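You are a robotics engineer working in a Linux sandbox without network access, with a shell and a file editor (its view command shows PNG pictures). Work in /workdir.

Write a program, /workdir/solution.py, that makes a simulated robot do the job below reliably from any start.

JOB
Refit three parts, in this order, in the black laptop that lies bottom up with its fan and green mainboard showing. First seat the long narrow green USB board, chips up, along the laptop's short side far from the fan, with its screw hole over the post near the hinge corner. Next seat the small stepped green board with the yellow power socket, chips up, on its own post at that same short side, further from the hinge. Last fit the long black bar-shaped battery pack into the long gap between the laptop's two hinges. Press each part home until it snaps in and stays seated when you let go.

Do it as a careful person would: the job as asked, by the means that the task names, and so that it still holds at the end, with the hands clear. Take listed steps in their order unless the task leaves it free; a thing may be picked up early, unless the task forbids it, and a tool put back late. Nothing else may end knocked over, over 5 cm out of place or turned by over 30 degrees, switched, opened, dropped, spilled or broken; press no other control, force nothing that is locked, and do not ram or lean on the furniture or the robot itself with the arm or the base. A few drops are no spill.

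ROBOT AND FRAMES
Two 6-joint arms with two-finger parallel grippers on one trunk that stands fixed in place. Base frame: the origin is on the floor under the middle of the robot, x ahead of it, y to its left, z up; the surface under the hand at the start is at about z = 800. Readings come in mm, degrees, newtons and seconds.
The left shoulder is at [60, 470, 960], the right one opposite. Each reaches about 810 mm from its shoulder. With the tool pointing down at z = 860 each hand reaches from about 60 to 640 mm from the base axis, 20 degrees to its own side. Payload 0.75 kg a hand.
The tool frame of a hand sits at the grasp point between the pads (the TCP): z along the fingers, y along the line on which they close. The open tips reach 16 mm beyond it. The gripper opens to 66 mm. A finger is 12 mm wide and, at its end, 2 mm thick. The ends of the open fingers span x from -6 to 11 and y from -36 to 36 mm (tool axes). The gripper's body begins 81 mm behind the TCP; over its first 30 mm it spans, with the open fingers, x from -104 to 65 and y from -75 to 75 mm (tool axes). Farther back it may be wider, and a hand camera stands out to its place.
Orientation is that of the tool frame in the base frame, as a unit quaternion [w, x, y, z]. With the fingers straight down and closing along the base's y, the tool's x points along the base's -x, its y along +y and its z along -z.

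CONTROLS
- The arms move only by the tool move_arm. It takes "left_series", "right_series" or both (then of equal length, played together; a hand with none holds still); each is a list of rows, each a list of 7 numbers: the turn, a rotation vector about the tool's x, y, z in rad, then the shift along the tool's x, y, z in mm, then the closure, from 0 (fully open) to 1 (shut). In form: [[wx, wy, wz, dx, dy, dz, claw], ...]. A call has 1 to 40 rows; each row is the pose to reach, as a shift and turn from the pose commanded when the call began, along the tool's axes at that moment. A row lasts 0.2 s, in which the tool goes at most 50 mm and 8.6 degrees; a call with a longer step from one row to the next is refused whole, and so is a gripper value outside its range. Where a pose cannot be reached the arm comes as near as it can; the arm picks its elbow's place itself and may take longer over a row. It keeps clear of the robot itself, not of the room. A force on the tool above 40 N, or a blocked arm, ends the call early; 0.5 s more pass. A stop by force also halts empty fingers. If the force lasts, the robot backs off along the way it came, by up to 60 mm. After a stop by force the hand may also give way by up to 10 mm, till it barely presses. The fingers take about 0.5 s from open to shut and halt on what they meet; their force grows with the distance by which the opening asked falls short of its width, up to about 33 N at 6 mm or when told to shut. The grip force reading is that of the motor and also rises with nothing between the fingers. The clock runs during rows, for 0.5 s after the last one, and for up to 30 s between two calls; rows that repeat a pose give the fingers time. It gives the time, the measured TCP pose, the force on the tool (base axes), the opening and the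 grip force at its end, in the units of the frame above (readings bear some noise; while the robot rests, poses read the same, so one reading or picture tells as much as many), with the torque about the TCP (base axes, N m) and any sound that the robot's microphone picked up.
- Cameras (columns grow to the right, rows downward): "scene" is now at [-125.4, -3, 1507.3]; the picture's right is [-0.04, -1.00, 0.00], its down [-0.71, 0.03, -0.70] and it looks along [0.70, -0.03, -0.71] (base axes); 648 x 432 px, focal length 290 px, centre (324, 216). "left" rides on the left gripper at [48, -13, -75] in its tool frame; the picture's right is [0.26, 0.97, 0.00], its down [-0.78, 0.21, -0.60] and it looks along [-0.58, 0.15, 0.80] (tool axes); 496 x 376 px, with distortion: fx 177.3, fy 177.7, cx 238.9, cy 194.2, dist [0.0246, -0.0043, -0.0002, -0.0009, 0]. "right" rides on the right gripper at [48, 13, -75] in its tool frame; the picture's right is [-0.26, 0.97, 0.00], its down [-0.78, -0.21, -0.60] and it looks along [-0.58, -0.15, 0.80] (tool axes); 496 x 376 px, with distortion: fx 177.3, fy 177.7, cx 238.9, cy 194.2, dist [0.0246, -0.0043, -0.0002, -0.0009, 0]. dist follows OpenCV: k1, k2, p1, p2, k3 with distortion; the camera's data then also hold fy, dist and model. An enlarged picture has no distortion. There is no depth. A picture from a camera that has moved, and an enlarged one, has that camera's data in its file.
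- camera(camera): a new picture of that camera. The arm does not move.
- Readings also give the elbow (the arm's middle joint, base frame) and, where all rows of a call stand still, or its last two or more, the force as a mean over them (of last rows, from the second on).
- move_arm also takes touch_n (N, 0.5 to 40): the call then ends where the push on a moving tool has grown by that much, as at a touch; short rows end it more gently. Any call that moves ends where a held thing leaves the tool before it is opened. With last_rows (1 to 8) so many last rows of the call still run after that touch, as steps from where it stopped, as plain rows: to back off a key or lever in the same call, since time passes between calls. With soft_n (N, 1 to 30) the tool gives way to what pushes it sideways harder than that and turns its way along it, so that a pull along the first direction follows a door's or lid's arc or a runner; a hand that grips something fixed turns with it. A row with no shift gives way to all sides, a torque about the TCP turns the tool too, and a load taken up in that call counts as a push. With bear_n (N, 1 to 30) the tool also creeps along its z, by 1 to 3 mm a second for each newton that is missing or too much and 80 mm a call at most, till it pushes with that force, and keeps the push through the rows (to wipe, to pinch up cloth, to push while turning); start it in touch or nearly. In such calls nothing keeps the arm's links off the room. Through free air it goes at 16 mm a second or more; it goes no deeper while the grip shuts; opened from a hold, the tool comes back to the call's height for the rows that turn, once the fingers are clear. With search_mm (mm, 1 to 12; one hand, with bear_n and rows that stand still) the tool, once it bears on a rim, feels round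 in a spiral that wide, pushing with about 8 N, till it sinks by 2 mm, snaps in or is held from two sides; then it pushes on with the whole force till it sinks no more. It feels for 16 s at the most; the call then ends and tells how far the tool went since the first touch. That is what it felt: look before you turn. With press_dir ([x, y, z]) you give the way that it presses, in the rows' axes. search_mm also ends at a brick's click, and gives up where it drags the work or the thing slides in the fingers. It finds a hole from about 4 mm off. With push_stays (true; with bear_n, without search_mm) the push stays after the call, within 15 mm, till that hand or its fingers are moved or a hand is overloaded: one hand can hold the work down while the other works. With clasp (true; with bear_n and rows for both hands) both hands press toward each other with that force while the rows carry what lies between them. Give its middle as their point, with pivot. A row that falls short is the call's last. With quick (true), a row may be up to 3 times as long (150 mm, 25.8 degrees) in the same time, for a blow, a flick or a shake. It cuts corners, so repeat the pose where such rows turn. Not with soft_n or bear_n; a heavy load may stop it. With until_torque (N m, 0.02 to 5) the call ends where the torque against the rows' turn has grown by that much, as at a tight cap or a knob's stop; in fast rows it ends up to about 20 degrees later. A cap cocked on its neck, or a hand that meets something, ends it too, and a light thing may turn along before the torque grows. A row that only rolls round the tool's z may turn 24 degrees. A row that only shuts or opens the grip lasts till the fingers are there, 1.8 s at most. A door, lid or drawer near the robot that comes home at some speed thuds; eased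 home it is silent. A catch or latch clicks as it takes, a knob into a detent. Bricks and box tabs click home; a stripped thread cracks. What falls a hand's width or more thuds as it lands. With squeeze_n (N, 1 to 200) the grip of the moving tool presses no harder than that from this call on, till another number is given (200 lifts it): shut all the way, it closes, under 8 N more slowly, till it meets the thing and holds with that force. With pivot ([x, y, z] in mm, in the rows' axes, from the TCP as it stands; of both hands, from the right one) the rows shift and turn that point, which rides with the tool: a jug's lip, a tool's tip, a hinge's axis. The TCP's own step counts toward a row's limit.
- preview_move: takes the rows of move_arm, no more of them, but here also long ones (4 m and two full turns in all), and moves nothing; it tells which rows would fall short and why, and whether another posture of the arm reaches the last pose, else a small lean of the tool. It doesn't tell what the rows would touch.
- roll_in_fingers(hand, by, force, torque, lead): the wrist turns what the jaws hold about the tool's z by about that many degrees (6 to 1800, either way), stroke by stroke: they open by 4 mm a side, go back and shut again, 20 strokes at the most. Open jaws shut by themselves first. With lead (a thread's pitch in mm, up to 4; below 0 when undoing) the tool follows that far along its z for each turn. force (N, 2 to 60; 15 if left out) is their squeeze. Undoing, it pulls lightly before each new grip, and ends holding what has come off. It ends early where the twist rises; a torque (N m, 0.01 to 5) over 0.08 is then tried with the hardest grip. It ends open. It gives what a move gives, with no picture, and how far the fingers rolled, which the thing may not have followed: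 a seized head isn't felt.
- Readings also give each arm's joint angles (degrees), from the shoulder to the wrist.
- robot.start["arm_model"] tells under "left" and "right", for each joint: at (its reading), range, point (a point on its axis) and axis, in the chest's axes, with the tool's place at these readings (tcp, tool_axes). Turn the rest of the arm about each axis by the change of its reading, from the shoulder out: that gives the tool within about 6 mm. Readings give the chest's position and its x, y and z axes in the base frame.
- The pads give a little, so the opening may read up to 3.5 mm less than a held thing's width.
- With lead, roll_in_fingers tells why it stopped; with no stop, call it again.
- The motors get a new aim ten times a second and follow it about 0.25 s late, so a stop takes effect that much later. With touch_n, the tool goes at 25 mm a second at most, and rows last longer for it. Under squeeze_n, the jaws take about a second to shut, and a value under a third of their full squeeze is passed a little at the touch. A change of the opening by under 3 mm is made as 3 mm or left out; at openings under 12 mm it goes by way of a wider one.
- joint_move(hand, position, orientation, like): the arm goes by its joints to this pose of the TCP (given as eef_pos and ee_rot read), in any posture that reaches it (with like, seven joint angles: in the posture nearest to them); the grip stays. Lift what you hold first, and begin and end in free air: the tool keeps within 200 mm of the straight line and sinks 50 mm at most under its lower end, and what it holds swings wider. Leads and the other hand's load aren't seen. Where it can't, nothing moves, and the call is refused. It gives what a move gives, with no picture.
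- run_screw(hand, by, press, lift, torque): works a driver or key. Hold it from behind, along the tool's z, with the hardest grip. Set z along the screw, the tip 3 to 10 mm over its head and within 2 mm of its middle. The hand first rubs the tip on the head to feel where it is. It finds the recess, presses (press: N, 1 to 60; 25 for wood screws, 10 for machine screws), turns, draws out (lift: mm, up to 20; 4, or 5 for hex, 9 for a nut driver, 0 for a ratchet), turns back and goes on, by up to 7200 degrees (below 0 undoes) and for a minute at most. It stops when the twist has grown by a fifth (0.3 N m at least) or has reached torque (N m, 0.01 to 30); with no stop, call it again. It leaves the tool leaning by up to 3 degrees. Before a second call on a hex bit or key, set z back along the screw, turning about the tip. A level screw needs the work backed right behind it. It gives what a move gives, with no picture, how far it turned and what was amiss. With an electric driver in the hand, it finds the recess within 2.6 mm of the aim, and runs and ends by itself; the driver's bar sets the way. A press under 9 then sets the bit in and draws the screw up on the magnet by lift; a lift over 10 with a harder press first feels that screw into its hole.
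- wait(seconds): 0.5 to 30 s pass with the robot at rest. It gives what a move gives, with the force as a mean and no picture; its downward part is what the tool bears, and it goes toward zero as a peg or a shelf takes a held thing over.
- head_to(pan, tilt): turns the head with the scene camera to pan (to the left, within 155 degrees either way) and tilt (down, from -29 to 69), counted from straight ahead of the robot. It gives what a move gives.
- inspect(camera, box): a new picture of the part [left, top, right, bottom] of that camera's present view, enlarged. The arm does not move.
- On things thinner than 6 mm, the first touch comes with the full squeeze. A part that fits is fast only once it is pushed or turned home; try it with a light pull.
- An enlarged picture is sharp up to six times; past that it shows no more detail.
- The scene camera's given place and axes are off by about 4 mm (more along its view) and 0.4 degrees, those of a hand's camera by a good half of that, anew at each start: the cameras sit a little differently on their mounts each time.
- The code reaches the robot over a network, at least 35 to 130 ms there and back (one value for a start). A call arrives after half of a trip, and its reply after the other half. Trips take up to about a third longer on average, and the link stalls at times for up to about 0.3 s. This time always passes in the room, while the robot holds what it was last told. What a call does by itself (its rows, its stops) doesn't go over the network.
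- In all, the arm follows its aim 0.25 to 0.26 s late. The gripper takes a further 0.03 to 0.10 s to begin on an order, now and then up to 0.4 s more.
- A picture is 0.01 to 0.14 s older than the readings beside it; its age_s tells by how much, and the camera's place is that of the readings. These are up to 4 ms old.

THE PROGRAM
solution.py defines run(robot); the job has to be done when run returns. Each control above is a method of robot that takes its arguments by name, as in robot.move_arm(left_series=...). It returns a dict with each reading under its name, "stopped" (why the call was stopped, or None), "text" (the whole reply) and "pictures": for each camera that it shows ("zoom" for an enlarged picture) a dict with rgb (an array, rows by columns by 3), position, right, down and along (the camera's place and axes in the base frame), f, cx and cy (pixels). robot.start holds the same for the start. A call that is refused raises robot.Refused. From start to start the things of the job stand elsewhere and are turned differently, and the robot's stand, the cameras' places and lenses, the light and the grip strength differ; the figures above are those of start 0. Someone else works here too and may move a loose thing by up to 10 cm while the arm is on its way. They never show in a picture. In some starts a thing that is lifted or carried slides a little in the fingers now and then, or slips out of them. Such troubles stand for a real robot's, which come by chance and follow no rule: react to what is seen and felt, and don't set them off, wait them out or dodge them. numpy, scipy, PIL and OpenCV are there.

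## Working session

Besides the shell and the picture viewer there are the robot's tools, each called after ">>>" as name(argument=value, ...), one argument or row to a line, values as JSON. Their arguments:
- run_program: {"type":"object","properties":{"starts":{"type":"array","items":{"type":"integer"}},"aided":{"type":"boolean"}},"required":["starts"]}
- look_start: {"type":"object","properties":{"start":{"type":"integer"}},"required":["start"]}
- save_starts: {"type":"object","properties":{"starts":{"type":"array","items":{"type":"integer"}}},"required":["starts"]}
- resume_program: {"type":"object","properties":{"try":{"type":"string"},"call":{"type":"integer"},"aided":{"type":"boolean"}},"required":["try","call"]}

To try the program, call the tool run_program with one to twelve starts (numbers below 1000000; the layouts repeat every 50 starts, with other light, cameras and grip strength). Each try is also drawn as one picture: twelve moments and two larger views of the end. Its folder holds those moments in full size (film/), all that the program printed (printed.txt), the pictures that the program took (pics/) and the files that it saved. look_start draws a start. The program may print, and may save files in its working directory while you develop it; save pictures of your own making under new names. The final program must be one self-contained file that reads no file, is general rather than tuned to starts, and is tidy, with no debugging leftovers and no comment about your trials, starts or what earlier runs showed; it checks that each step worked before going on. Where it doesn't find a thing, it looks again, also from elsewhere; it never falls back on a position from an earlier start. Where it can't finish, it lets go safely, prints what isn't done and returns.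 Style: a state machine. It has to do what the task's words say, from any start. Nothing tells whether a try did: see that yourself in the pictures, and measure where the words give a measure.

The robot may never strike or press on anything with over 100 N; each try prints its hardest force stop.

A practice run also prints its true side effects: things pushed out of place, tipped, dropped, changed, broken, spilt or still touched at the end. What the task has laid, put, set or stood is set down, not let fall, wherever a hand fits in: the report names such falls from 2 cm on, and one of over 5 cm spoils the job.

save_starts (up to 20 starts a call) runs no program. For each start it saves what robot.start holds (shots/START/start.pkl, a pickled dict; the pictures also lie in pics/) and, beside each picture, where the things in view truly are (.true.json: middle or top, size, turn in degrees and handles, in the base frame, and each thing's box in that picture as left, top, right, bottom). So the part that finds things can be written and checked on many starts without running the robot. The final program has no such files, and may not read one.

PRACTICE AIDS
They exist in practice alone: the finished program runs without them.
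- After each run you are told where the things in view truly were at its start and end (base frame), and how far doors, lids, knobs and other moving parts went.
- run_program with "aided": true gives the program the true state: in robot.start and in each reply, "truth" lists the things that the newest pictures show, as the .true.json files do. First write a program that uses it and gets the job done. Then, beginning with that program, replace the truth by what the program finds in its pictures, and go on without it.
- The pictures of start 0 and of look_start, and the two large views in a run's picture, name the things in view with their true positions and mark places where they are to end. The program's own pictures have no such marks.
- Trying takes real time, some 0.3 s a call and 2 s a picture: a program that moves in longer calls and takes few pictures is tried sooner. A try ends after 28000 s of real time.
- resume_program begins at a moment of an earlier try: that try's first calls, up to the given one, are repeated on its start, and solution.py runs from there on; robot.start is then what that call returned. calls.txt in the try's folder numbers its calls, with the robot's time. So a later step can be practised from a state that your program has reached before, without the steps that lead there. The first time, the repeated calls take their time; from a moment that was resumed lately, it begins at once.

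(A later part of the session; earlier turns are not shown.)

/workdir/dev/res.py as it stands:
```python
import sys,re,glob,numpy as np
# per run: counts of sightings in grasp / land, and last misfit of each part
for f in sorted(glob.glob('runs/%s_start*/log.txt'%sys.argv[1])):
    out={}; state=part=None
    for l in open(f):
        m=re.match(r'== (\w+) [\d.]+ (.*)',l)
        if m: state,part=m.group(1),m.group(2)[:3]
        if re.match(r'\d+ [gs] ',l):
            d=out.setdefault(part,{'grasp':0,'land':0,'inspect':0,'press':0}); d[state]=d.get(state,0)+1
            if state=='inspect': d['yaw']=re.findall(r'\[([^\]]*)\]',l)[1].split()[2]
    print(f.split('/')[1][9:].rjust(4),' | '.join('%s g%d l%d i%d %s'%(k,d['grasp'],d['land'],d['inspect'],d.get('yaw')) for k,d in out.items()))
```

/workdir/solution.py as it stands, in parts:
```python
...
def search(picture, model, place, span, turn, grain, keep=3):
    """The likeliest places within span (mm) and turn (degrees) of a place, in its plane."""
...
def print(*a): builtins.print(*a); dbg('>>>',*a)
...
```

```bash
cd /workdir; python3 dev/twist.py pow 095; python3 dev/twist.py USB 095; python3 dev/res.py 095; grep -h -B1 "heard: snap" runs/095_start*/log.txt | grep -c at; for s in 701 704 706 709 712; do awk '/== press.*power/{p=1} /== next_part/{p=0} p' runs/095_start$s/log.txt | grep -B1 -A1 "heard" | cut -c1-150; done
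```

```text
095_start701  tip -1 lean 33 bend 71     b [ 0.1  0.1  1.2 -0.4 -1.8  1.2] a [ 0.1 -0.1  0.2 -0.6 -0.2  1.3] dyaw 0.1 n 0 drift [0. 0. 0.] F [ 7.7 10.9 16.6]
095_start704  tip 8 lean 45 bend 52      b [ 0.2  0.2  1.2 -0.  -2.   1.4] a [ 0.  -0.1 -0.3 -0.4 -0.5  1.5] dyaw 0.1 n 0 drift [0. 0. 0.] F [-1.7 -2.  14.2]
095_start706  tip 8 lean 38 bend 60      b [ 0.  -0.3  1.2 -0.3 -2.6  2. ] a [ 0.1 -0.1  0.1 -0.5 -0.2  2.1] dyaw 0.1 n 0 drift [0. 0. 0.] F [-1.3  0.1 14.7]
095_start708  tip 7 lean 41 bend 59      b [-0.2  0.1  1.4  0.  -1.9 -0.6] a [ 0.   0.2 -0.1 -0.5 -0.4 -0.8] dyaw -0.2 n 0 drift [0. 0. 0.] F [ 2.   3.  11.1]
095_start709  tip 17 lean 33 bend 61     b [ 0.5  0.3  1.1 -1.6 -3.8  2.8] a [ 0.1 -0.1 -0.1 -0.4 -0.3  2.8] dyaw 0.0 n 0 drift [0. 0. 0.] F [14.1 13.6 13.7]
095_start712  tip 21 lean 45 bend 58     b [ 0.4  0.1  1.3 -0.3 -2.7 -1.7] a [ 0.   0.  -0.2 -1.1 -0.6 -1.9] dyaw -0.2 n 0 drift [0. 0. 0.] F [ 3.9  3.3 13.8]
095_start713  tip 19 lean 33 bend 59     b [-0.1  0.   1.  -0.5 -2.1  0.6] a [-0.  -0.1 -0.1 -0.6 -0.3  0.4] dyaw -0.2 n 0 drift [0. 0. 0.] F [ 0.9  2.8 13.5]
095_start716  tip 20 lean 41 bend 58     b [-0.  -0.   1.1 -1.4 -4.  -1.1] a [ 0.1 -0.1 -0.2 -0.5 -0.3 -1. ] dyaw 0.1 n 0 drift [0. 0. 0.] F [ 2.4  1.1 13.2]
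095_start718  tip 28 lean 37 bend 61     b [ 0.1 -0.3  1.2 -0.6 -2.7  0.5] a [ 0.   0.1 -0.1 -0.6 -0.4  0.5] dyaw 0.0 n 0 drift [0. 0. 0.] F [-2.7 -4.  12.9]
095_start721  tip 28 lean 33 bend 60     b [ 0.3  0.3  1.  -0.3 -1.6  1.2] a [ 0.1  0.  -0.1 -0.6 -0.4  0.9] dyaw -0.3 n 0 drift [0. 0. 0.] F [ 7.   8.4 14.3]
095_start725  tip 20 lean 32 bend 59     b [ 0.3  0.3  1.  -0.5 -2.7 -0.6] a [-0.1  0.  -0.1 -0.7 -0.2 -0.7] dyaw -0.1 n 0 drift [0. 0. 0.] F [11.1  9.9 13.2]
095_start726  tip -8 lean 33 bend 61     b [ 0.4  0.4  0.8  0.8 -2.  -1.4] a [-0.1  0.1 -0.4  0.2 -0.2 -1.1] dyaw 0.3 n 0 drift [0. 0. 0.] F [ 4.  -5.3 12.7]
095_start701  tip 0 lean 35 bend 85      b [-0.4 -0.  -0.2 -0.7  0.2  0. ] a [ 0.1  0.1 -0.2 -0.6  0.1  0. ] dyaw 0.0 n 0 drift [0. 0. 0.] F [-1.3 -2.3 13.6]
095_start704  tip 0 lean 35 bend 60      b [ 0.1  0.1 -0.2 -0.6  0.2 -0.1] a [ 0.1  0.1 -0.3 -0.6  0.4 -0.1] dyaw 0.0 n 0 drift [0. 0. 0.] F [11.5 10.9 14.1]
095_start706  tip 0 lean 35 bend 71      b [-0.1 -0.3 -0.3 -0.7  0.  -0. ] a [ 0.   0.  -0.3 -0.6  0.  -0. ] dyaw 0.0 n 0 drift [0. 0. 0.] F [ 5.2  6.6 13.1]
095_start708  tip 0 lean 35 bend 69      b [-0.3  0.1 -0.2 -0.7  0.2 -0.1] a [ 0.1 -0.  -0.3 -0.6  0.3 -0.1] dyaw 0.0 n 0 drift [0. 0. 0.] F [ 4.7  7.5 14.5]
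095_start709  tip -2 lean 35 bend 61     b [-0.   0.2 -0.3 -0.8  0.1  1.6] a [-0.   0.  -0.4 -0.7  0.1  1.6] dyaw 0.0 n 0 drift [0. 0. 0.] F [ 5.7  5.7 14.7]
095_start712  tip 0 lean 35 bend 58      b [ 0.   0.5 -0.3 -0.7  0.   0.2] a [-0.  -0.  -0.4 -0.5 -0.   0.2] dyaw 0.0 n 0 drift [0. 0. 0.] F [12.8 13.6 15.9]
095_start713  tip 0 lean 35 bend 61      b [-0.   0.  -0.3 -0.7  0.1 -0. ] a [ 0.   0.1 -0.3 -0.7  0.1 -0. ] dyaw 0.0 n 0 drift [0. 0. 0.] F [ 2.1  5.6 14.5]
095_start716  tip 11 lean 35 bend 61     b [-0.  -0.4 -0.3 -0.8  0.2 -1.6] a [ 0.1  0.  -0.2 -0.5  0.3 -1.7] dyaw -0.1 n 0 drift [0. 0. 0.] F [ 7.3  6.7 13.5]
095_start718  tip 10 lean 35 bend 59     b [-0.1 -0.  -0.3 -0.5  0.  -0.3] a [ 0.   0.  -0.4 -0.6 -0.  -0.3] dyaw 0.0 n 0 drift [0. 0. 0.] F [-1.5 -4.6 12.8]
095_start721  tip 10 lean 35 bend 64     b [ 0.1 -0.3 -0.3 -0.6  0.1 -0.1] a [ 0.1  0.  -0.2 -0.7  0.1 -0.1] dyaw 0.0 n 0 drift [0. 0. 0.] F [-3.9 -6.2 14.4]
095_start725  tip 0 lean 35 bend 68      b [ 0.3 -0.1 -0.3 -0.6 -0.  -0.1] a [-0.  -0.  -0.4 -0.5 -0.  -0. ] dyaw 0.1 n 0 drift [0. 0. 0.] F [-4.1 -8.1 13.1]
095_start726  tip 38 lean 35 bend 57     b [-0.1  0.4 -0.3 -0.6 -0.   1.8] a [-0.1  0.1 -0.3 -0.6  0.   1.8] dyaw 0.0 n 0 drift [0. 0. 0.] F [-2.1 -3.4 14. ]
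 701 USB g7 l3 i2 0. | pow g9 l6 i2 1.3 | bat g7 l5 i1 0.2
 704 USB g7 l4 i2 -0.1 | pow g6 l8 i2 1.5 | bat g7 l10 i1 0.4
 706 USB g8 l6 i2 -0. | pow g6 l11 i2 2.1 | bat g12 l8 i1 0.3
 708 USB g7 l5 i2 -0.1 | pow g7 l5 i2 -0.8 | bat g7 l5 i1 0.3
 709 USB g7 l5 i2 1.6 | pow g6 l3 i2 2.8 | bat g7 l5 i1 0.
 712 USB g7 l5 i2 0.2 | pow g6 l11 i2 -1.9 | bat g7 l6 i1 0.1
 713 USB g7 l6 i2 -0. | pow g6 l7 i2 0.4 | bat g7 l7 i1 0.4
 716 USB g7 l5 i2 -1.7 | pow g8 l4 i2 -1. | bat g7 l6 i1 0.3
 718 USB g7 l4 i2 -0.3 | pow g6 l3 i2 0.5 | bat g7 l6 i1 0.4
 721 USB g8 l3 i2 -0.1 | pow g14 l4 i2 0.9 | bat g7 l8 i1 0.3
 725 USB g7 l4 i2 -0. | pow g6 l7 i2 -0.7 | bat g8 l7 i1 0.3
 726 USB g6 l5 i2 1.8 | pow g12 l3 i2 -1.1 | bat g7 l5 i1 0.
24
   at [-0.4  0.4  4.7] F [-11.78 -15.93   3.71] dj [ 0.13  1.38 -0.33 -1.2  -0.12  1.2 ] lead [ 0.28  0.59 -0.22 -1.01 -0.27  0.71] 0.0
   !! 144.3 move_arm ['heard: snap'] snap None
   at [ 0.2 -1.4 -0.9] F [ 7.72 10.94 16.64] dj [ 0.03  0.43  0.55 -1.31 -0.63  0.9 ] lead [0.21 1.96 1.08 0.67 0.4  0.33] 0.0
   at [-0.   0.5  5.3] F [-2.36 -2.45 -0.97] dj [-0.01  0.02  0.01  0.8   0.2  -0.6 ] lead [-0.04 -0.8  -0.01 -0.36  0.29 -0.02] 0.8
   !! 140.1 move_arm ['heard: snap'] snap None
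   at [-2.1 -0.7 -0.8] F [-1.74 -2.05 14.16] dj [ 0.15  0.49 -0.16 -0.49  0.72  0.4 ] lead [ 0.05  2.17  1.4  -0.37  0.04  0.55] 0.8
   at [-0.2  0.1  5.1] F [-6.62 -8.64  3.5 ] dj [ 0.17  0.4  -0.04 -0.01  0.37  0.  ] lead [ 0.17  0.67 -0.32 -0.29  0.08  0.08] 0.0
   !! 142.4 move_arm ['heard: snap'] snap None
   at [-1.6 -0.3 -1. ] F [-1.28  0.13 14.71] dj [ 0.01  0.45  0.2  -0.09 -0.25 -0.  ] lead [ 0.01  2.23  1.21 -0.2   0.51  0.59] 0.0
   at [-0.1  0.3  3.9] F [-1.11 -1.94 -7.26] dj [ 0.02 -0.02 -0.36  0.21  0.34 -0.2 ] lead [ 0.12 -2.57  0.66 -0.67 -0.51  0.41] 0.0
   !! 138.2 move_arm ['heard: snap'] snap None
   at [-1.1 -0.3 -0.6] F [14.07 13.64 13.69] dj [ 0.22  0.14  0.82 -1.22 -0.76  1.  ] lead [0.24 1.76 1.18 0.61 0.46 0.06] 0.0
   at [-0.1  0.5  4.6] F [ 0.23  0.19 -2.55] dj [ 0.01  0.03 -0.06 -0.1   0.25  0.1 ] lead [-0.03 -0.99  0.25 -0.49  0.06 -0.26] 0.5
   !! 154.2 move_arm ['heard: snap'] snap None
   at [-3.7  1.9 -0.4] F [ 3.93  3.32 13.75] dj [ 0.18  0.21  0.24  0.9   0.03 -0.9 ] lead [ 0.04  2.2   1.04 -0.32  0.82  0.23] 0.5
```

>>> run_program(
  starts=[729,733,739,740,748,747,744,711,714,746,730,737],
)

```text
start 729: the program ran to its end; ended at 211 s after 176 calls; force stops 0; side effects: none; picture: runs/096_start729/film.png
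truly, at the start (base frame, mm): opened laptop middle [571.0, 34.0, 814.0], turned -76.0 degrees; laptop battery pack middle [383.0, 100.0, 809.0], turned -90.0 degrees; usb board middle [510.0, -199.0, 803.0], turned -90.0 degrees; cooling fan middle [511.0, 134.0, 814.0], turned to -0.0 degrees (shut 0.0, open 360.0); black aerial lead middle [595.0, -62.0, 811.0]; grey aerial lead middle [601.0, -63.0, 811.0]; laptop lid middle [579.0, 36.0, 803.0], turned to -0.0 degrees (shut 0.0, open 135.0); power jack board middle [629.0, -192.0, 803.0], turned -90.0 degrees; clock battery middle [581.0, 206.0, 819.0], turned -76.0 degrees
truly, at the end (base frame, mm): opened laptop middle [570.0, 34.0, 814.0], turned -76.0 degrees; usb board middle [554.0, -126.0, 815.0], turned -76.0 degrees; clock battery middle [580.0, 206.0, 819.0], turned -76.0 degrees; cooling fan middle [511.0, 134.0, 814.0], turned to 0.0 degrees (shut 0.0, open 360.0); power jack board middle [630.0, -109.0, 814.0], turned -76.0 degrees; wireless card middle [712.0, -348.0, 801.0], turned -78.0 degrees; laptop battery pack middle [473.0, 10.0, 816.0], turned -76.0 degrees; nylon spudger middle [657.0, 620.0, 802.0], turned -89.0 degrees; dust brush middle [685.0, 625.0, 808.0], turned -86.0 degrees; laptop lid middle [578.0, 36.0, 803.0], turned to -0.0 degrees (shut 0.0, open 135.0)
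truly, parts that move: cooling fan turns from 0 (shut) to 360 (open) degrees: -0 at the start, -0 to -0 on the way, 0 at the end; laptop lid turns from 0 (shut) to 135 (open) degrees: -0 at the start, -0 to -0 on the way, -0 at the end; right top drawer slides from 0 (shut) to 340 (open) mm: 0 at the start, 0 to 0 on the way, 0 at the end
All three parts are seated.

start 733: the program ran to its end; ended at 219 s after 184 calls; force stops 0; side effects: none; picture: runs/096_start733/film.png
truly, at the start (base frame, mm): opened laptop middle [474.0, 159.0, 814.0], turned -106.0 degrees; laptop battery pack middle [283.0, 200.0, 809.0], turned -90.0 degrees; cooling fan middle [474.0, 275.0, 814.0], turned to -0.0 degrees (shut 0.0, open 360.0); laptop lid middle [482.0, 157.0, 803.0], turned to -0.0 degrees (shut 0.0, open 135.0); black aerial lead middle [446.0, 64.0, 811.0]; grey aerial lead middle [451.0, 60.0, 811.0]; clock battery middle [570.0, 302.0, 819.0], turned -106.0 degrees; usb board middle [410.0, -99.0, 803.0], turned -90.0 degrees; power jack board middle [529.0, -92.0, 803.0], turned -90.0 degrees
truly, at the end (base frame, mm): opened laptop middle [474.0, 159.0, 814.0], turned -106.0 degrees; cooling fan middle [473.0, 275.0, 814.0], turned to 0.0 degrees (shut 0.0, open 360.0); clock battery middle [570.0, 302.0, 819.0], turned -106.0 degrees; laptop battery pack middle [377.0, 188.0, 816.0], turned -106.0 degrees; wireless card middle [612.0, -248.0, 801.0], turned -78.0 degrees; laptop lid middle [482.0, 157.0, 803.0], turned to -0.0 degrees (shut 0.0, open 135.0); red tester screwdriver middle [751.0, -338.0, 811.0], turned -123.0 degrees; black aerial lead middle [446.0, 64.0, 811.0]; grey aerial lead middle [450.0, 60.0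, 811.0]; power jack board middle [453.0, 5.0, 814.0], turned -106.0 degrees; usb board middle [378.0, 30.0, 815.0], turned -107.0 degrees; nylon spudger middle [557.0, 720.0, 802.0], turned -89.0 degrees
truly, parts that move: cooling fan turns from 0 (shut) to 360 (open) degrees: -0 at the start, -0 to -0 on the way, 0 at the end; laptop lid turns from 0 (shut) to 135 (open) degrees: -0 at the start, -0 to -0 on the way, -0 at the end; right top drawer slides from 0 (shut) to 340 (open) mm: 0 at the start, 0 to 0 on the way, 0 at the end
All three parts are seated.

start 739: the program ran to its end; ended at 229 s after 200 calls; force stops 0; side effects: none; picture: runs/096_start739/film.png
truly, at the start (base frame, mm): opened laptop middle [497.0, 111.0, 814.0], turned -65.0 degrees; cooling fan middle [420.0, 198.0, 814.0], turned to -0.0 degrees (shut 0.0, open 360.0); laptop battery pack middle [283.0, 150.0, 809.0], turned -90.0 degrees; clock battery middle [475.0, 281.0, 819.0], turned -65.0 degrees; laptop lid middle [505.0, 114.0, 803.0], turned to -0.0 degrees (shut 0.0, open 135.0); usb board middle [410.0, -149.0, 803.0], turned -90.0 degrees; power jack board middle [528.0, -142.0, 803.0], turned -90.0 degrees
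truly, at the end (base frame, mm): opened laptop middle [497.0, 111.0, 814.0], turned -65.0 degrees; clock battery middle [475.0, 282.0, 819.0], turned -65.0 degrees; wireless card middle [612.0, -298.0, 801.0], turned -78.0 degrees; cooling fan middle [420.0, 199.0, 814.0], turned to 0.0 degrees (shut 0.0, open 360.0); usb board middle [510.0, -49.0, 815.0], turned -64.0 degrees; laptop lid middle [504.0, 115.0, 803.0], turned to -0.0 degrees (shut 0.0, open 135.0); red tester screwdriver middle [750.0, -388.0, 811.0], turned -123.0 degrees; laptop battery pack middle [405.0, 69.0, 816.0], turned -65.0 degrees; nylon spudger middle [557.0, 669.0, 802.0], turned -89.0 degrees; power jack board middle [582.0, -18.0, 814.0], turned -66.0 degrees; dust brush middle [585.0, 675.0, 808.0], turned -86.0 degrees; bottom cover middle [794.0, 481.0, 843.0], turned -165.0 degrees; old laptop middle [781.0, 529.0, 823.0], turned -85.0 degrees
truly, parts that move: cooling fan turns from 0 (shut) to 360 (open) degrees: -0 at the start, -0 to -0 on the way, 0 at the end; laptop lid turns from 0 (shut) to 135 (open) degrees: -0 at the start, -0 to -0 on the way, -0 at the end; right top drawer slides from 0 (shut) to 340 (open) mm: 0 at the start, 0 to 0 on the way, 0 at the end
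All three parts are seated.

start 740: the program ran to its end; ended at 220 s after 177 calls; force stops 0; side effects: none; picture: runs/096_start740/film.png
truly, at the start (base frame, mm): opened laptop middle [496.0, 96.0, 814.0], turned -88.0 degrees; laptop battery pack middle [333.0, 150.0, 809.0], turned -90.0 degrees; cooling fan middle [460.0, 206.0, 814.0], turned to -0.0 degrees (shut 0.0, open 360.0); laptop lid middle [505.0, 96.0, 803.0], turned to -0.0 degrees (shut 0.0, open 135.0); clock battery middle [543.0, 261.0, 819.0], turned -88.0 degrees; black aerial lead middle [499.0, -3.0, 811.0]; usb board middle [460.0, -149.0, 803.0], turned -90.0 degrees; grey aerial lead middle [505.0, -5.0, 811.0]; power jack board middle [579.0, -142.0, 803.0], turned -90.0 degrees; wireless card middle [662.0, -298.0, 801.0], turned -78.0 degrees
truly, at the end (base frame, mm): opened laptop middle [496.0, 96.0, 814.0], turned -88.0 degrees; clock battery middle [543.0, 262.0, 819.0], turned -88.0 degrees; cooling fan middle [459.0, 207.0, 814.0], turned to 0.0 degrees (shut 0.0, open 360.0); wireless card middle [662.0, -298.0, 801.0], turned -78.0 degrees; usb board middle [445.0, -57.0, 815.0], turned -88.0 degrees; power jack board middle [524.0, -57.0, 814.0], turned -88.0 degrees; laptop battery pack middle [395.0, 93.0, 816.0], turned -88.0 degrees; laptop lid middle [504.0, 96.0, 803.0], turned to -0.0 degrees (shut 0.0, open 135.0); grey aerial lead middle [504.0, -5.0, 811.0]; black aerial lead middle [499.0, -3.0, 811.0]; red tester screwdriver middle [801.0, -388.0, 811.0], turned -123.0 degrees; dust brush middle [635.0, 675.0, 808.0], turned -86.0 degrees
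truly, parts that move: cooling fan turns from 0 (shut) to 360 (open) degrees: -0 at the start, -0 to -0 on the way, 0 at the end; laptop lid turns from 0 (shut) to 135 (open) degrees: -0 at the start, -0 to -0 on the way, -0 at the end; right top drawer slides from 0 (shut) to 340 (open) mm: 0 at the start, 0 to 0 on the way, 0 at the end
All three parts are seated.

start 748: the program ran to its end; ended at 217 s after 189 calls; force stops 0; side effects: none; picture: runs/096_start748/film.png
truly, at the start (base frame, mm): opened laptop middle [519.0, 143.0, 814.0], turned -98.0 degrees; usb board middle [460.0, -149.0, 803.0], turned -90.0 degrees; laptop battery pack middle [333.0, 150.0, 809.0], turned -90.0 degrees; power jack board middle [578.0, -142.0, 803.0], turned -90.0 degrees; black aerial lead middle [505.0, 45.0, 811.0]; cooling fan middle [502.0, 258.0, 814.0], turned to -0.0 degrees (shut 0.0, open 360.0); laptop lid middle [527.0, 142.0, 803.0], turned to -0.0 degrees (shut 0.0, open 135.0); wireless card middle [662.0, -298.0, 801.0], turned -78.0 degrees; clock battery middle [594.0, 298.0, 819.0], turned -98.0 degrees
truly, at the end (base frame, mm): opened laptop middle [519.0, 143.0, 814.0], turned -98.0 degrees; cooling fan middle [502.0, 258.0, 814.0], turned to -0.0 degrees (shut 0.0, open 360.0); clock battery middle [594.0, 298.0, 819.0], turned -98.0 degrees; laptop battery pack middle [420.0, 158.0, 816.0], turned -98.0 degrees; wireless card middle [662.0, -298.0, 801.0], turned -78.0 degrees; laptop lid middle [527.0, 142.0, 803.0], turned to -0.0 degrees (shut 0.0, open 135.0); power jack board middle [520.0, -13.0, 814.0], turned -100.0 degrees; usb board middle [442.0, 1.0, 815.0], turned -99.0 degrees; nylon spudger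 middle [607.0, 669.0, 802.0], turned -89.0 degrees; black aerial lead middle [504.0, 45.0, 811.0]; red tester screwdriver middle [800.0, -388.0, 811.0], turned -123.0 degrees; dust brush middle [635.0, 675.0, 808.0], turned -86.0 degrees
truly, parts that move: cooling fan turns from 0 (shut) to 360 (open) degrees: -0 at the start, -0 to -0 on the way, -0 at the end; laptop lid turns from 0 (shut) to 135 (open) degrees: -0 at the start, -0 to -0 on the way, -0 at the end; right top drawer slides from 0 (shut) to 340 (open) mm: 0 at the start, 0 to 0 on the way, 0 at the end
All three parts are seated.

start 747: the program ran to its end; ended at 300 s after 227 calls; force stops 0; side effects: none; picture: runs/096_start747/film.png
truly, at the start (base frame, mm): opened laptop middle [596.0, 161.0, 814.0], turned -85.0 degrees; laptop battery pack middle [383.0, 200.0, 809.0], turned -90.0 degrees; cooling fan middle [554.0, 269.0, 814.0], turned to -0.0 degrees (shut 0.0, open 360.0); usb board middle [510.0, -99.0, 803.0], turned -90.0 degrees; laptop lid middle [605.0, 162.0, 803.0], turned to -0.0 degrees (shut 0.0, open 135.0); black aerial lead middle [604.0, 62.0, 811.0]; grey aerial lead middle [610.0, 60.0, 811.0]; clock battery middle [634.0, 328.0, 819.0], turned -85.0 degrees; power jack board middle [628.0, -92.0, 803.0], turned -90.0 degrees
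truly, at the end (base frame, mm): opened laptop middle [598.0, 132.0, 814.0], turned -86.0 degrees; cooling fan middle [556.0, 241.0, 814.0], turned to 0.0 degrees (shut 0.0, open 360.0); clock battery middle [637.0, 300.0, 819.0], turned -86.0 degrees; laptop battery pack middle [498.0, 125.0, 816.0], turned -86.0 degrees; wireless card middle [712.0, -248.0, 801.0], turned -78.0 degrees; laptop lid middle [606.0, 133.0, 803.0], turned to -0.0 degrees (shut 0.0, open 135.0); usb board middle [554.0, -23.0, 815.0], turned -86.0 degrees; power jack board middle [633.0, -19.0, 814.0], turned -87.0 degrees
truly, parts that move: cooling fan turns from 0 (shut) to 360 (open) degrees: -0 at the start, -0 to -0 on the way, 0 at the end; laptop lid turns from 0 (shut) to 135 (open) degrees: -0 at the start, -0 to -0 on the way, -0 at the end; right top drawer slides from 0 (shut) to 340 (open) mm: 0 at the start, 0 to 0 on the way, 0 at the end; old laptop lid turns from 0 (shut) to 130 (open) degrees: -0 at the start, -0 to -0 on the way, -0 at the end; left top drawer slides from 0 (shut) to 360 (open) mm: 0 at the start, 0 to 0 on the way, 0 at the end
All three parts are seated.

start 744: the program ran to its end; ended at 210 s after 161 calls; force stops 0; side effects: none; picture: runs/096_start744/film.png
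truly, at the start (base frame, mm): opened laptop middle [581.0, 147.0, 814.0], turned -86.0 degrees; laptop battery pack middle [383.0, 150.0, 809.0], turned -90.0 degrees; usb board middle [510.0, -149.0, 803.0], turned -90.0 degrees; cooling fan middle [540.0, 256.0, 814.0], turned to -0.0 degrees (shut 0.0, open 360.0); laptop lid middle [590.0, 148.0, 803.0], turned to -0.0 degrees (shut 0.0, open 135.0); black aerial lead middle [588.0, 48.0, 811.0]; grey aerial lead middle [594.0, 46.0, 811.0]; power jack board middle [628.0, -142.0, 803.0], turned -90.0 degrees; clock battery middle [621.0, 314.0, 819.0], turned -86.0 degrees
truly, at the end (base frame, mm): opened laptop middle [581.0, 147.0, 814.0], turned -86.0 degrees; cooling fan middle [540.0, 256.0, 814.0], turned to 0.0 degrees (shut 0.0, open 360.0); clock battery middle [621.0, 314.0, 819.0], turned -86.0 degrees; laptop battery pack middle [481.0, 139.0, 816.0], turned -85.0 degrees; wireless card middle [712.0, -298.0, 801.0], turned -78.0 degrees; laptop lid middle [589.0, 148.0, 803.0], turned to -0.0 degrees (shut 0.0, open 135.0); usb board middle [537.0, -8.0, 815.0], turned -86.0 degrees; power jack board middle [616.0, -5.0, 814.0], turned -88.0 degrees; nylon spudger middle [657.0, 669.0, 802.0], turned -89.0 degrees; black aerial lead middle [588.0, 48.0, 811.0]; grey aerial lead middle [594.0, 46.0, 811.0]
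truly, parts that move: cooling fan turns from 0 (shut) to 360 (open) degrees: -0 at the start, -0 to -0 on the way, 0 at the end; laptop lid turns from 0 (shut) to 135 (open) degrees: -0 at the start, -0 to -0 on the way, -0 at the end; right top drawer slides from 0 (shut) to 340 (open) mm: 0 at the start, 0 to 0 on the way, 0 at the end
All three parts are seated.

start 711: the program ran to its end; ended at 225 s after 180 calls; force stops 0; side effects: none; picture: runs/096_start711/film.png
truly, at the start (base frame, mm): opened laptop middle [606.0, 41.0, 814.0], turned -70.0 degrees; laptop battery pack middle [383.0, 100.0, 809.0], turned -90.0 degrees; usb board middle [510.0, -199.0, 803.0], turned -90.0 degrees; cooling fan middle [537.0, 135.0, 814.0], turned to -0.0 degrees (shut 0.0, open 360.0); clock battery middle [599.0, 213.0, 819.0], turned -70.0 degrees; power jack board middle [628.0, -192.0, 803.0], turned -90.0 degrees; laptop lid middle [614.0, 44.0, 803.0], turned to -0.0 degrees (shut 0.0, open 135.0)
truly, at the end (base frame, mm): opened laptop middle [606.0, 41.0, 814.0], turned -70.0 degrees; clock battery middle [599.0, 213.0, 819.0], turned -70.0 degrees; usb board middle [606.0, -120.0, 815.0], turned -70.0 degrees; cooling fan middle [537.0, 135.0, 814.0], turned to 0.0 degrees (shut 0.0, open 360.0); wireless card middle [712.0, -348.0, 801.0], turned -78.0 degrees; power jack board middle [680.0, -96.0, 814.0], turned -72.0 degrees; laptop battery pack middle [512.0, 7.0, 816.0], turned -70.0 degrees; nylon spudger middle [657.0, 619.0, 802.0], turned -89.0 degrees; black aerial lead middle [639.0, -52.0, 811.0]; grey aerial lead middle [645.0, -53.0, 811.0]; dust brush middle [685.0, 625.0, 808.0], turned -86.0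 degrees
truly, parts that move: cooling fan turns from 0 (shut) to 360 (open) degrees: -0 at the start, -0 to -0 on the way, 0 at the end; laptop lid turns from 0 (shut) to 135 (open) degrees: -0 at the start, -0 to -0 on the way, -0 at the end; right top drawer slides from 0 (shut) to 340 (open) mm: 0 at the start, 0 to 0 on the way, 0 at the end
All three parts are seated.

start 714: the program ran to its end; ended at 236 s after 194 calls; force stops 0; side effects: none; picture: runs/096_start714/film.png
truly, at the start (base frame, mm): opened laptop middle [591.0, 79.0, 814.0], turned -70.0 degrees; laptop battery pack middle [383.0, 150.0, 809.0], turned -90.0 degrees; cooling fan middle [522.0, 173.0, 814.0], turned to -0.0 degrees (shut 0.0, open 360.0); clock battery middle [584.0, 251.0, 819.0], turned -70.0 degrees; laptop lid middle [599.0, 82.0, 803.0], turned to -0.0 degrees (shut 0.0, open 135.0); usb board middle [510.0, -149.0, 803.0], turned -90.0 degrees; black aerial lead middle [624.0, -14.0, 811.0]; grey aerial lead middle [630.0, -15.0, 811.0]; power jack board middle [628.0, -142.0, 803.0], turned -90.0 degrees
truly, at the end (base frame, mm): opened laptop middle [590.0, 80.0, 814.0], turned -70.0 degrees; clock battery middle [584.0, 251.0, 819.0], turned -70.0 degrees; cooling fan middle [522.0, 173.0, 814.0], turned to 0.0 degrees (shut 0.0, open 360.0); usb board middle [590.0, -81.0, 815.0], turned -71.0 degrees; wireless card middle [712.0, -298.0, 801.0], turned -78.0 degrees; power jack board middle [664.0, -57.0, 814.0], turned -72.0 degrees; laptop battery pack middle [496.0, 46.0, 816.0], turned -70.0 degrees; laptop lid middle [598.0, 82.0, 803.0], turned to -0.0 degrees (shut 0.0, open 135.0); nylon spudger middle [657.0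, 669.0, 802.0], turned -89.0 degrees
truly, parts that move: cooling fan turns from 0 (shut) to 360 (open) degrees: -0 at the start, -0 to -0 on the way, 0 at the end; laptop lid turns from 0 (shut) to 135 (open) degrees: -0 at the start, -0 to -0 on the way, -0 at the end; right top drawer slides from 0 (shut) to 340 (open) mm: 0 at the start, 0 to 0 on the way, 0 at the end
All three parts are seated.

start 746: the program ran to its end; ended at 216 s after 188 calls; force stops 0; side effects: none; picture: runs/096_start746/film.png
truly, at the start (base frame, mm): opened laptop middle [544.0, 70.0, 814.0], turned -86.0 degrees; nylon spudger middle [607.0, 620.0, 802.0], turned -89.0 degrees; dust brush middle [635.0, 625.0, 808.0], turned -86.0 degrees; laptop battery pack middle [333.0, 100.0, 809.0], turned -90.0 degrees; usb board middle [460.0, -199.0, 803.0], turned -90.0 degrees; left top drawer middle [469.0, 602.0, 635.0], slid to 0.0 (shut 0.0, open 360.0); microfibre cloth middle [648.0, 823.0, 803.0], its own corners [[571.0, 898.0, 803.0], [574.0, 750.0, 803.0], [722.0, 750.0, 803.0], [719.0, 898.0, 803.0]], 100% lying open; grey aerial lead middle [557.0, -31.0, 811.0]; power jack board middle [579.0, -192.0, 803.0], turned -90.0 degrees; laptop lid middle [552.0, 71.0, 803.0], turned to -0.0 degrees (shut 0.0, open 135.0)
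truly, at the end (base frame, mm): opened laptop middle [543.0, 70.0, 814.0], turned -86.0 degrees; clock battery middle [584.0, 238.0, 819.0], turned -86.0 degrees; cooling fan middle [503.0, 179.0, 814.0], turned to 0.0 degrees (shut 0.0, open 360.0); usb board middle [499.0, -84.0, 815.0], turned -85.0 degrees; wireless card middle [662.0, -348.0, 801.0], turned -78.0 degrees; power jack board middle [578.0, -81.0, 814.0], turned -86.0 degrees; laptop battery pack middle [443.0, 63.0, 816.0], turned -86.0 degrees; nylon spudger middle [607.0, 620.0, 802.0], turned -89.0 degrees; laptop lid middle [552.0, 71.0, 803.0], turned to -0.0 degrees (shut 0.0, open 135.0); dust brush middle [635.0, 625.0, 808.0], turned -86.0 degrees; red tester screwdriver middle [801.0, -438.0, 811.0], turned -123.0 degrees
truly, parts that move: left top drawer slides from 0 (shut) to 360 (open) mm: 0 at the start, 0 to 0 on the way, 0 at the end; laptop lid turns from 0 (shut) to 135 (open) degrees: -0 at the start, -0 to -0 on the way, -0 at the end; cooling fan turns from 0 (shut) to 360 (open) degrees: -0 at the start, -0 to -0 on the way, 0 at the end; right top drawer slides from 0 (shut) to 340 (open) mm: 0 at the start, 0 to 0 on the way, 0 at the end
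All three parts are seated.

start 730: the program ran to its end; ended at 272 s after 211 calls; force stops 0; side effects: none; picture: runs/096_start730/film.png
truly, at the start (base frame, mm): opened laptop middle [528.0, 172.0, 814.0], turned -82.0 degrees; laptop battery pack middle [333.0, 200.0, 809.0], turned -90.0 degrees; cooling fan middle [480.0, 278.0, 814.0], turned to -0.0 degrees (shut 0.0, open 360.0); usb board middle [460.0, -99.0, 803.0], turned -90.0 degrees; laptop lid middle [536.0, 173.0, 803.0], turned to -0.0 degrees (shut 0.0, open 135.0); grey aerial lead middle [547.0, 72.0, 811.0]; clock battery middle [558.0, 341.0, 819.0], turned -82.0 degrees; power jack board middle [578.0, -92.0, 803.0], turned -90.0 degrees
truly, at the end (base frame, mm): opened laptop middle [528.0, 172.0, 814.0], turned -82.0 degrees; cooling fan middle [480.0, 278.0, 814.0], turned to 0.0 degrees (shut 0.0, open 360.0); clock battery middle [557.0, 341.0, 819.0], turned -82.0 degrees; laptop battery pack middle [428.0, 159.0, 816.0], turned -82.0 degrees; laptop lid middle [536.0, 173.0, 803.0], turned to -0.0 degrees (shut 0.0, open 135.0); wireless card middle [662.0, -248.0, 801.0], turned -78.0 degrees; grey aerial lead middle [546.0, 72.0, 811.0]; usb board middle [493.0, 15.0, 815.0], turned -82.0 degrees; red tester screwdriver middle [800.0, -338.0, 811.0], turned -123.0 degrees; power jack board middle [571.0, 23.0, 814.0], turned -84.0 degrees
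truly, parts that move: cooling fan turns from 0 (shut) to 360 (open) degrees: -0 at the start, -0 to -0 on the way, 0 at the end; laptop lid turns from 0 (shut) to 135 (open) degrees: -0 at the start, -0 to -0 on the way, -0 at the end; right top drawer slides from 0 (shut) to 340 (open) mm: 0 at the start, 0 to 0 on the way, 0 at the end
carry: the left arm was stopped: stopped in row 8 (left hand): the held thing left the tool; the commanded pose is now the measured one
the battery pack lies loose
All three parts are seated.

start 737: the program ran to its end; ended at 229 s after 194 calls; force stops 0; side effects: none; picture: runs/096_start737/film.png
truly, at the start (base frame, mm): opened laptop middle [572.0, 109.0, 814.0], turned -86.0 degrees; usb board middle [510.0, -149.0, 803.0], turned -90.0 degrees; laptop battery pack middle [383.0, 150.0, 809.0], turned -90.0 degrees; black aerial lead middle [579.0, 10.0, 811.0]; grey aerial lead middle [585.0, 8.0, 811.0]; power jack board middle [629.0, -142.0, 803.0], turned -90.0 degrees; laptop lid middle [580.0, 110.0, 803.0], turned to -0.0 degrees (shut 0.0, open 135.0); nylon spudger middle [657.0, 670.0, 802.0], turned -89.0 degrees; cooling fan middle [531.0, 218.0, 814.0], turned to -0.0 degrees (shut 0.0, open 360.0); dust brush middle [685.0, 675.0, 808.0], turned -86.0 degrees
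truly, at the end (base frame, mm): opened laptop middle [572.0, 109.0, 814.0], turned -86.0 degrees; cooling fan middle [531.0, 218.0, 814.0], turned to -0.0 degrees (shut 0.0, open 360.0); laptop battery pack middle [472.0, 102.0, 816.0], turned -86.0 degrees; usb board middle [528.0, -46.0, 815.0], turned -86.0 degrees; wireless card middle [712.0, -298.0, 801.0], turned -78.0 degrees; laptop lid middle [580.0, 110.0, 803.0], turned to -0.0 degrees (shut 0.0, open 135.0); power jack board middle [606.0, -42.0, 814.0], turned -84.0 degrees
truly, parts that move: laptop lid turns from 0 (shut) to 135 (open) degrees: -0 at the start, -0 to -0 on the way, -0 at the end; cooling fan turns from 0 (shut) to 360 (open) degrees: -0 at the start, -0 to -0 on the way, -0 at the end; right top drawer slides from 0 (shut) to 340 (open) mm: 0 at the start, 0 to 0 on the way, 0 at the end
All three parts are seated.
```

```bash
cd /workdir; python3 dev/twist.py pow 096 | awk '{print $1, $(NF-14)}' >/dev/null; python3 dev/twist.py pow 096 | sed 's/ b \[.*\] a / a /' ; python3 - <<'E'
import re,glob,numpy as np
m=[]
for f in glob.glob('runs/09[56]_start*/log.txt'):
    for l in open(f):
        r=re.search(r' F \[([^\]]*)\]',l)
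        if r: m.append((np.linalg.norm([float(x) for x in r.group(1).split()]),f.split('/')[1],l[:14]))
print(sorted(m)[-6:])
E
./mk; rm -rf old/src14; cp -r src old/src14; cp solution.py old/solution_097.py; diff old/solution_088.py solution.py; python3 -m pyflakes solution.py 2>&1 | head; awk 'length>120' solution.py | wc -l; grep -n -i -E "debug|trial|start [0-9]|run [0-9]|open\(|pickle|truth" solution.py; cat src/a_head.py
```

```text
096_start711  tip 22 lean 45 bend 46     a [ 0.   0.  -0.4 -0.1 -0.5 -2.3] dyaw 0.0 n 0 drift [0. 0. 0.] F [-2.8 -2.5 12.9]
096_start714  tip 22 lean 45 bend 47     a [ 0.1  0.  -0.3 -0.3 -0.2 -1.6] dyaw 0.4 n 0 drift [0. 0. 0.] F [ 2.1  0.9 14.6]
096_start729  tip -1 lean 31 bend 59     a [ 0.   0.  -0.  -0.5 -0.2  0. ] dyaw 0.1 n 0 drift [0. 0. 0.] F [ 5.4  1.1 13.1]
096_start730  tip 30 lean 42 bend 55     a [-0.   0.1 -0.1 -0.4 -0.1 -1.5] dyaw 0.3 n 0 drift [0. 0. 0.] F [-6.7 -8.3 12.7]
096_start733  tip 10 lean 32 bend 58     a [ 0.   0.   0.1 -0.5 -0.2  0.2] dyaw 0.1 n 0 drift [0. 0. 0.] F [ 2.   2.3 14.1]
096_start737  tip 18 lean 42 bend 60     a [ 0.1  0.  -0.1 -0.5 -0.2  1.4] dyaw 0.1 n 0 drift [0. 0. 0.] F [-5.1 -5.4 13. ]
096_start739  tip 1 lean 38 bend 59      a [ 0.1  0.1 -0.2 -0.6 -0.4 -1.2] dyaw 0.1 n 0 drift [0. 0. 0.] F [ 2.7  1.9 12.2]
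096_start740  tip 0 lean 33 bend 70      a [ 0.   0.  -0.1 -0.6 -0.4  0.2] dyaw 0.1 n 0 drift [0. 0. 0.] F [ 1.2  1.8 13.4]
096_start744  tip 31 lean 45 bend 53     a [-0.   0.1 -0.1 -0.4 -0.1 -2.6] dyaw 0.0 n 0 drift [0. 0. 0.] F [ 7.6  5.8 13.4]
096_start746  tip 0 lean 32 bend 60      a [ 0.   0.  -0.1 -0.8 -0.6  0. ] dyaw 0.1 n 0 drift [0. 0. 0.] F [ 5.6  8.8 16.2]
096_start747  tip 20 lean 44 bend 49     a [-0.   0.  -0.  -0.4 -0.1 -1.1] dyaw 0.1 n 0 drift [0. 0. 0.] F [11.3 11.1 13.6]
096_start748  tip 21 lean 33 bend 64     a [ 0.2 -0.   0.1 -0.6 -0.4 -1.8] dyaw -0.1 n 0 drift [0. 0. 0.] F [ 1.1 -0.3 13.3]
[(np.float64(32.07856293539348), '095_start704', '   push 16 F ['), (np.float64(33.90955912423516), '096_start711', '   at [-2.2  1'), (np.float64(34.119350814457185), '095_start704', '46 s 0.71*10 0'), (np.float64(34.2126204784141), '095_start712', '42 s 0.81 0.82'), (np.float64(35.45229752780488), '096_start711', '60 s 0.87 0.91'), (np.float64(37.57362638873176), '096_start714', '49 s 0.75*10 0')]
452a453,459
>     def reach(self, target, joints):
>         """Like solve, for a pose that the arm has to get to."""
>         joints = self.solve(target, joints)
>         if joints is None:
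>             raise Trouble("the way is out of reach")
>         return joints
> 
544,546c551
<             path.append(self.solve(blend(self.pose, target, (k + 1) / count), path[-1]))
<             if path[-1] is None:
<                 raise Trouble("the way is out of reach")
---
>             path.append(self.reach(blend(self.pose, target, (k + 1) / count), path[-1]))
580,582c585,587
<     def lean_on(self, joints, force):
<         """Make the joints' springs, at these angles, give a force at the tool over and above their friction."""
<         wind = self.forward(joints)[1][:3].T @ force / self.STIFFNESS
---
>     def lean_on(self, joints, direction, *forces):
>         """Make the joints' springs, at these angles, give forces at the tool over and above their friction."""
>         wind = self.forward(joints)[1][:3].T @ direction / self.STIFFNESS
584c589
<         self.send([joints + self.band[:, 0] + way * self.band[:, 1] + wind], rest=3)
---
>         self.send([joints + self.band[:, 0] + way * self.band[:, 1] + force * wind for force in forces], rest=3)
946,950c951,954
<         arm.settle(up(6) @ self.place @ tip)
<         for height in (3, 0, -2):
<             if arm.force[2] < self.TOUCH and not self.snapped:
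<                 arm.nudge(up(height) @ self.place @ tip)
<         self.push()
---
>         arm.settle(up(5) @ self.place @ tip)
>         contact = arm.reach(self.place @ tip, arm.joints)
>         arm.lean_on(contact, -self.laptop[:3, 2], 0, 3, 6, 9)      # in one go, since a lingering tip drags the board
>         self.push(least=10)
1130c1134
<     def push(self):
---
>     def push(self, least=4):
1134c1138
<         for newtons in range(4, 29, 3):
---
>         for newtons in range(least, 29, 3):
1137,1138c1141,1142
<             arm.lean_on(start, newtons * down)
<         arm.lean_on(arm.joints, down)
---
>             arm.lean_on(start, down, newtons)
>         arm.lean_on(arm.joints, down, 1)
python3.13: No module named pyflakes
0
649:        for trial in range(43):
650:            if share > self.SURE or trial >= 3 and share > self.CLEAR:
652:            if trial < 3:
653:                start = self.shifted(picture, guess, self.model.centre, (0, 7, -7)[trial], 0, 0)
655:            elif trial % 4 == 3:
"""Refits the USB board, the power socket board and the battery pack in the opened laptop.

The head camera finds the things. The hand cameras then measure part and laptop in one picture, by fitting drawings of
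their edges, so that the arms' own errors drop out. A part counts as done when it was heard to snap in and is seen in
its seat with the hand off it. Lengths are in mm; a frame is a 4 x 4 matrix.
"""
import re
from collections import namedtuple
from itertools import product

import cv2
import numpy as np
from scipy.spatial.transform import Rotation

TABLE = 800.0
inv = np.linalg.inv


class Trouble(Exception):
    """A step did not do what it should."""


# ---------------------------------------------------------------- frames

def rot(vector):
    return Rotation.from_rotvec(vector).as_matrix()


def rotvec(frame):
    return Rotation.from_matrix(frame[:3, :3]).as_rotvec()


def pose(position=(0, 0, 0), turn=np.eye(3)):
    frame = np.eye(4)
    frame[:3, :3], frame[:3, 3] = turn, position
    return frame


def flat(x, y, z, yaw=0.0):
    return pose((x, y, z), rot((0, 0, np.radians(yaw))))


def up(height):
    return pose((0, 0, height))


def tilt(about_x, about_y):
    return pose(turn=rot(np.radians((about_x, 0, 0))) @ rot(np.radians((0, about_y, 0))))


def apply(frame, points):
    return np.asarray(points, float) @ frame[:3, :3].T + frame[:3, 3]


def heading(frame):
    return np.degrees(np.arctan2(frame[1, 0], frame[0, 0]))


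def angle(frame):
    return np.degrees(np.linalg.norm(rotvec(frame)))


def blend(start, end, share):
    turn = start[:3, :3] @ rot(share * rotvec(inv(start) @ end))
    return pose(start[:3, 3] + share * (end[:3, 3] - start[:3, 3]), turn)


def corners(x0, x1, y0, y1, z0, z1):
    return np.array([(x, y, z) for x in (x0, x1) for y in (y0, y1) for z in (z0, z1)], float)
```

```bash
cd /workdir; sed -i 's/\btrial\b/attempt/g' src/e_job.py; ./mk; rm -rf old/src14; cp -r src old/src14; cp solution.py old/solution_097.py; awk 'length>120' solution.py | wc -l; sed -n 645,662p solution.py
```

```text
0
    def match(self, picture, guess, spread, prior=None, span=10, turn=8):
        """The share of its edges that a picture confirms, and its place; the search widens while that is poor."""
        share, place = refine(picture, self.model, guess, spread, prior)
        chance = np.random.default_rng(0)
        for attempt in range(43):
            if share > self.SURE or attempt >= 3 and share > self.CLEAR:
                break
            if attempt < 3:
                start = self.shifted(picture, guess, self.model.centre, (0, 7, -7)[attempt], 0, 0)
                starts = search(picture, self.sketch, start, span, turn, self.grain)
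            elif attempt % 4 == 3:
                start = self.shifted(picture, guess, self.model.centre, *chance.normal(0, (7, 8, 8)))
                starts = search(picture, self.sketch, start, span, turn, self.grain, keep=1)
            else:
                starts = [self.shifted(picture, place, chance.choice(self.model.points), *chance.normal(0, (7, 6, 6)))]
            for start in starts:
                fit = refine(picture, self.model, start, LOOSE, reaches=(10, 8, 6, 4, 3, 2, 2))
                if fit[0] > share + 0.03:
```

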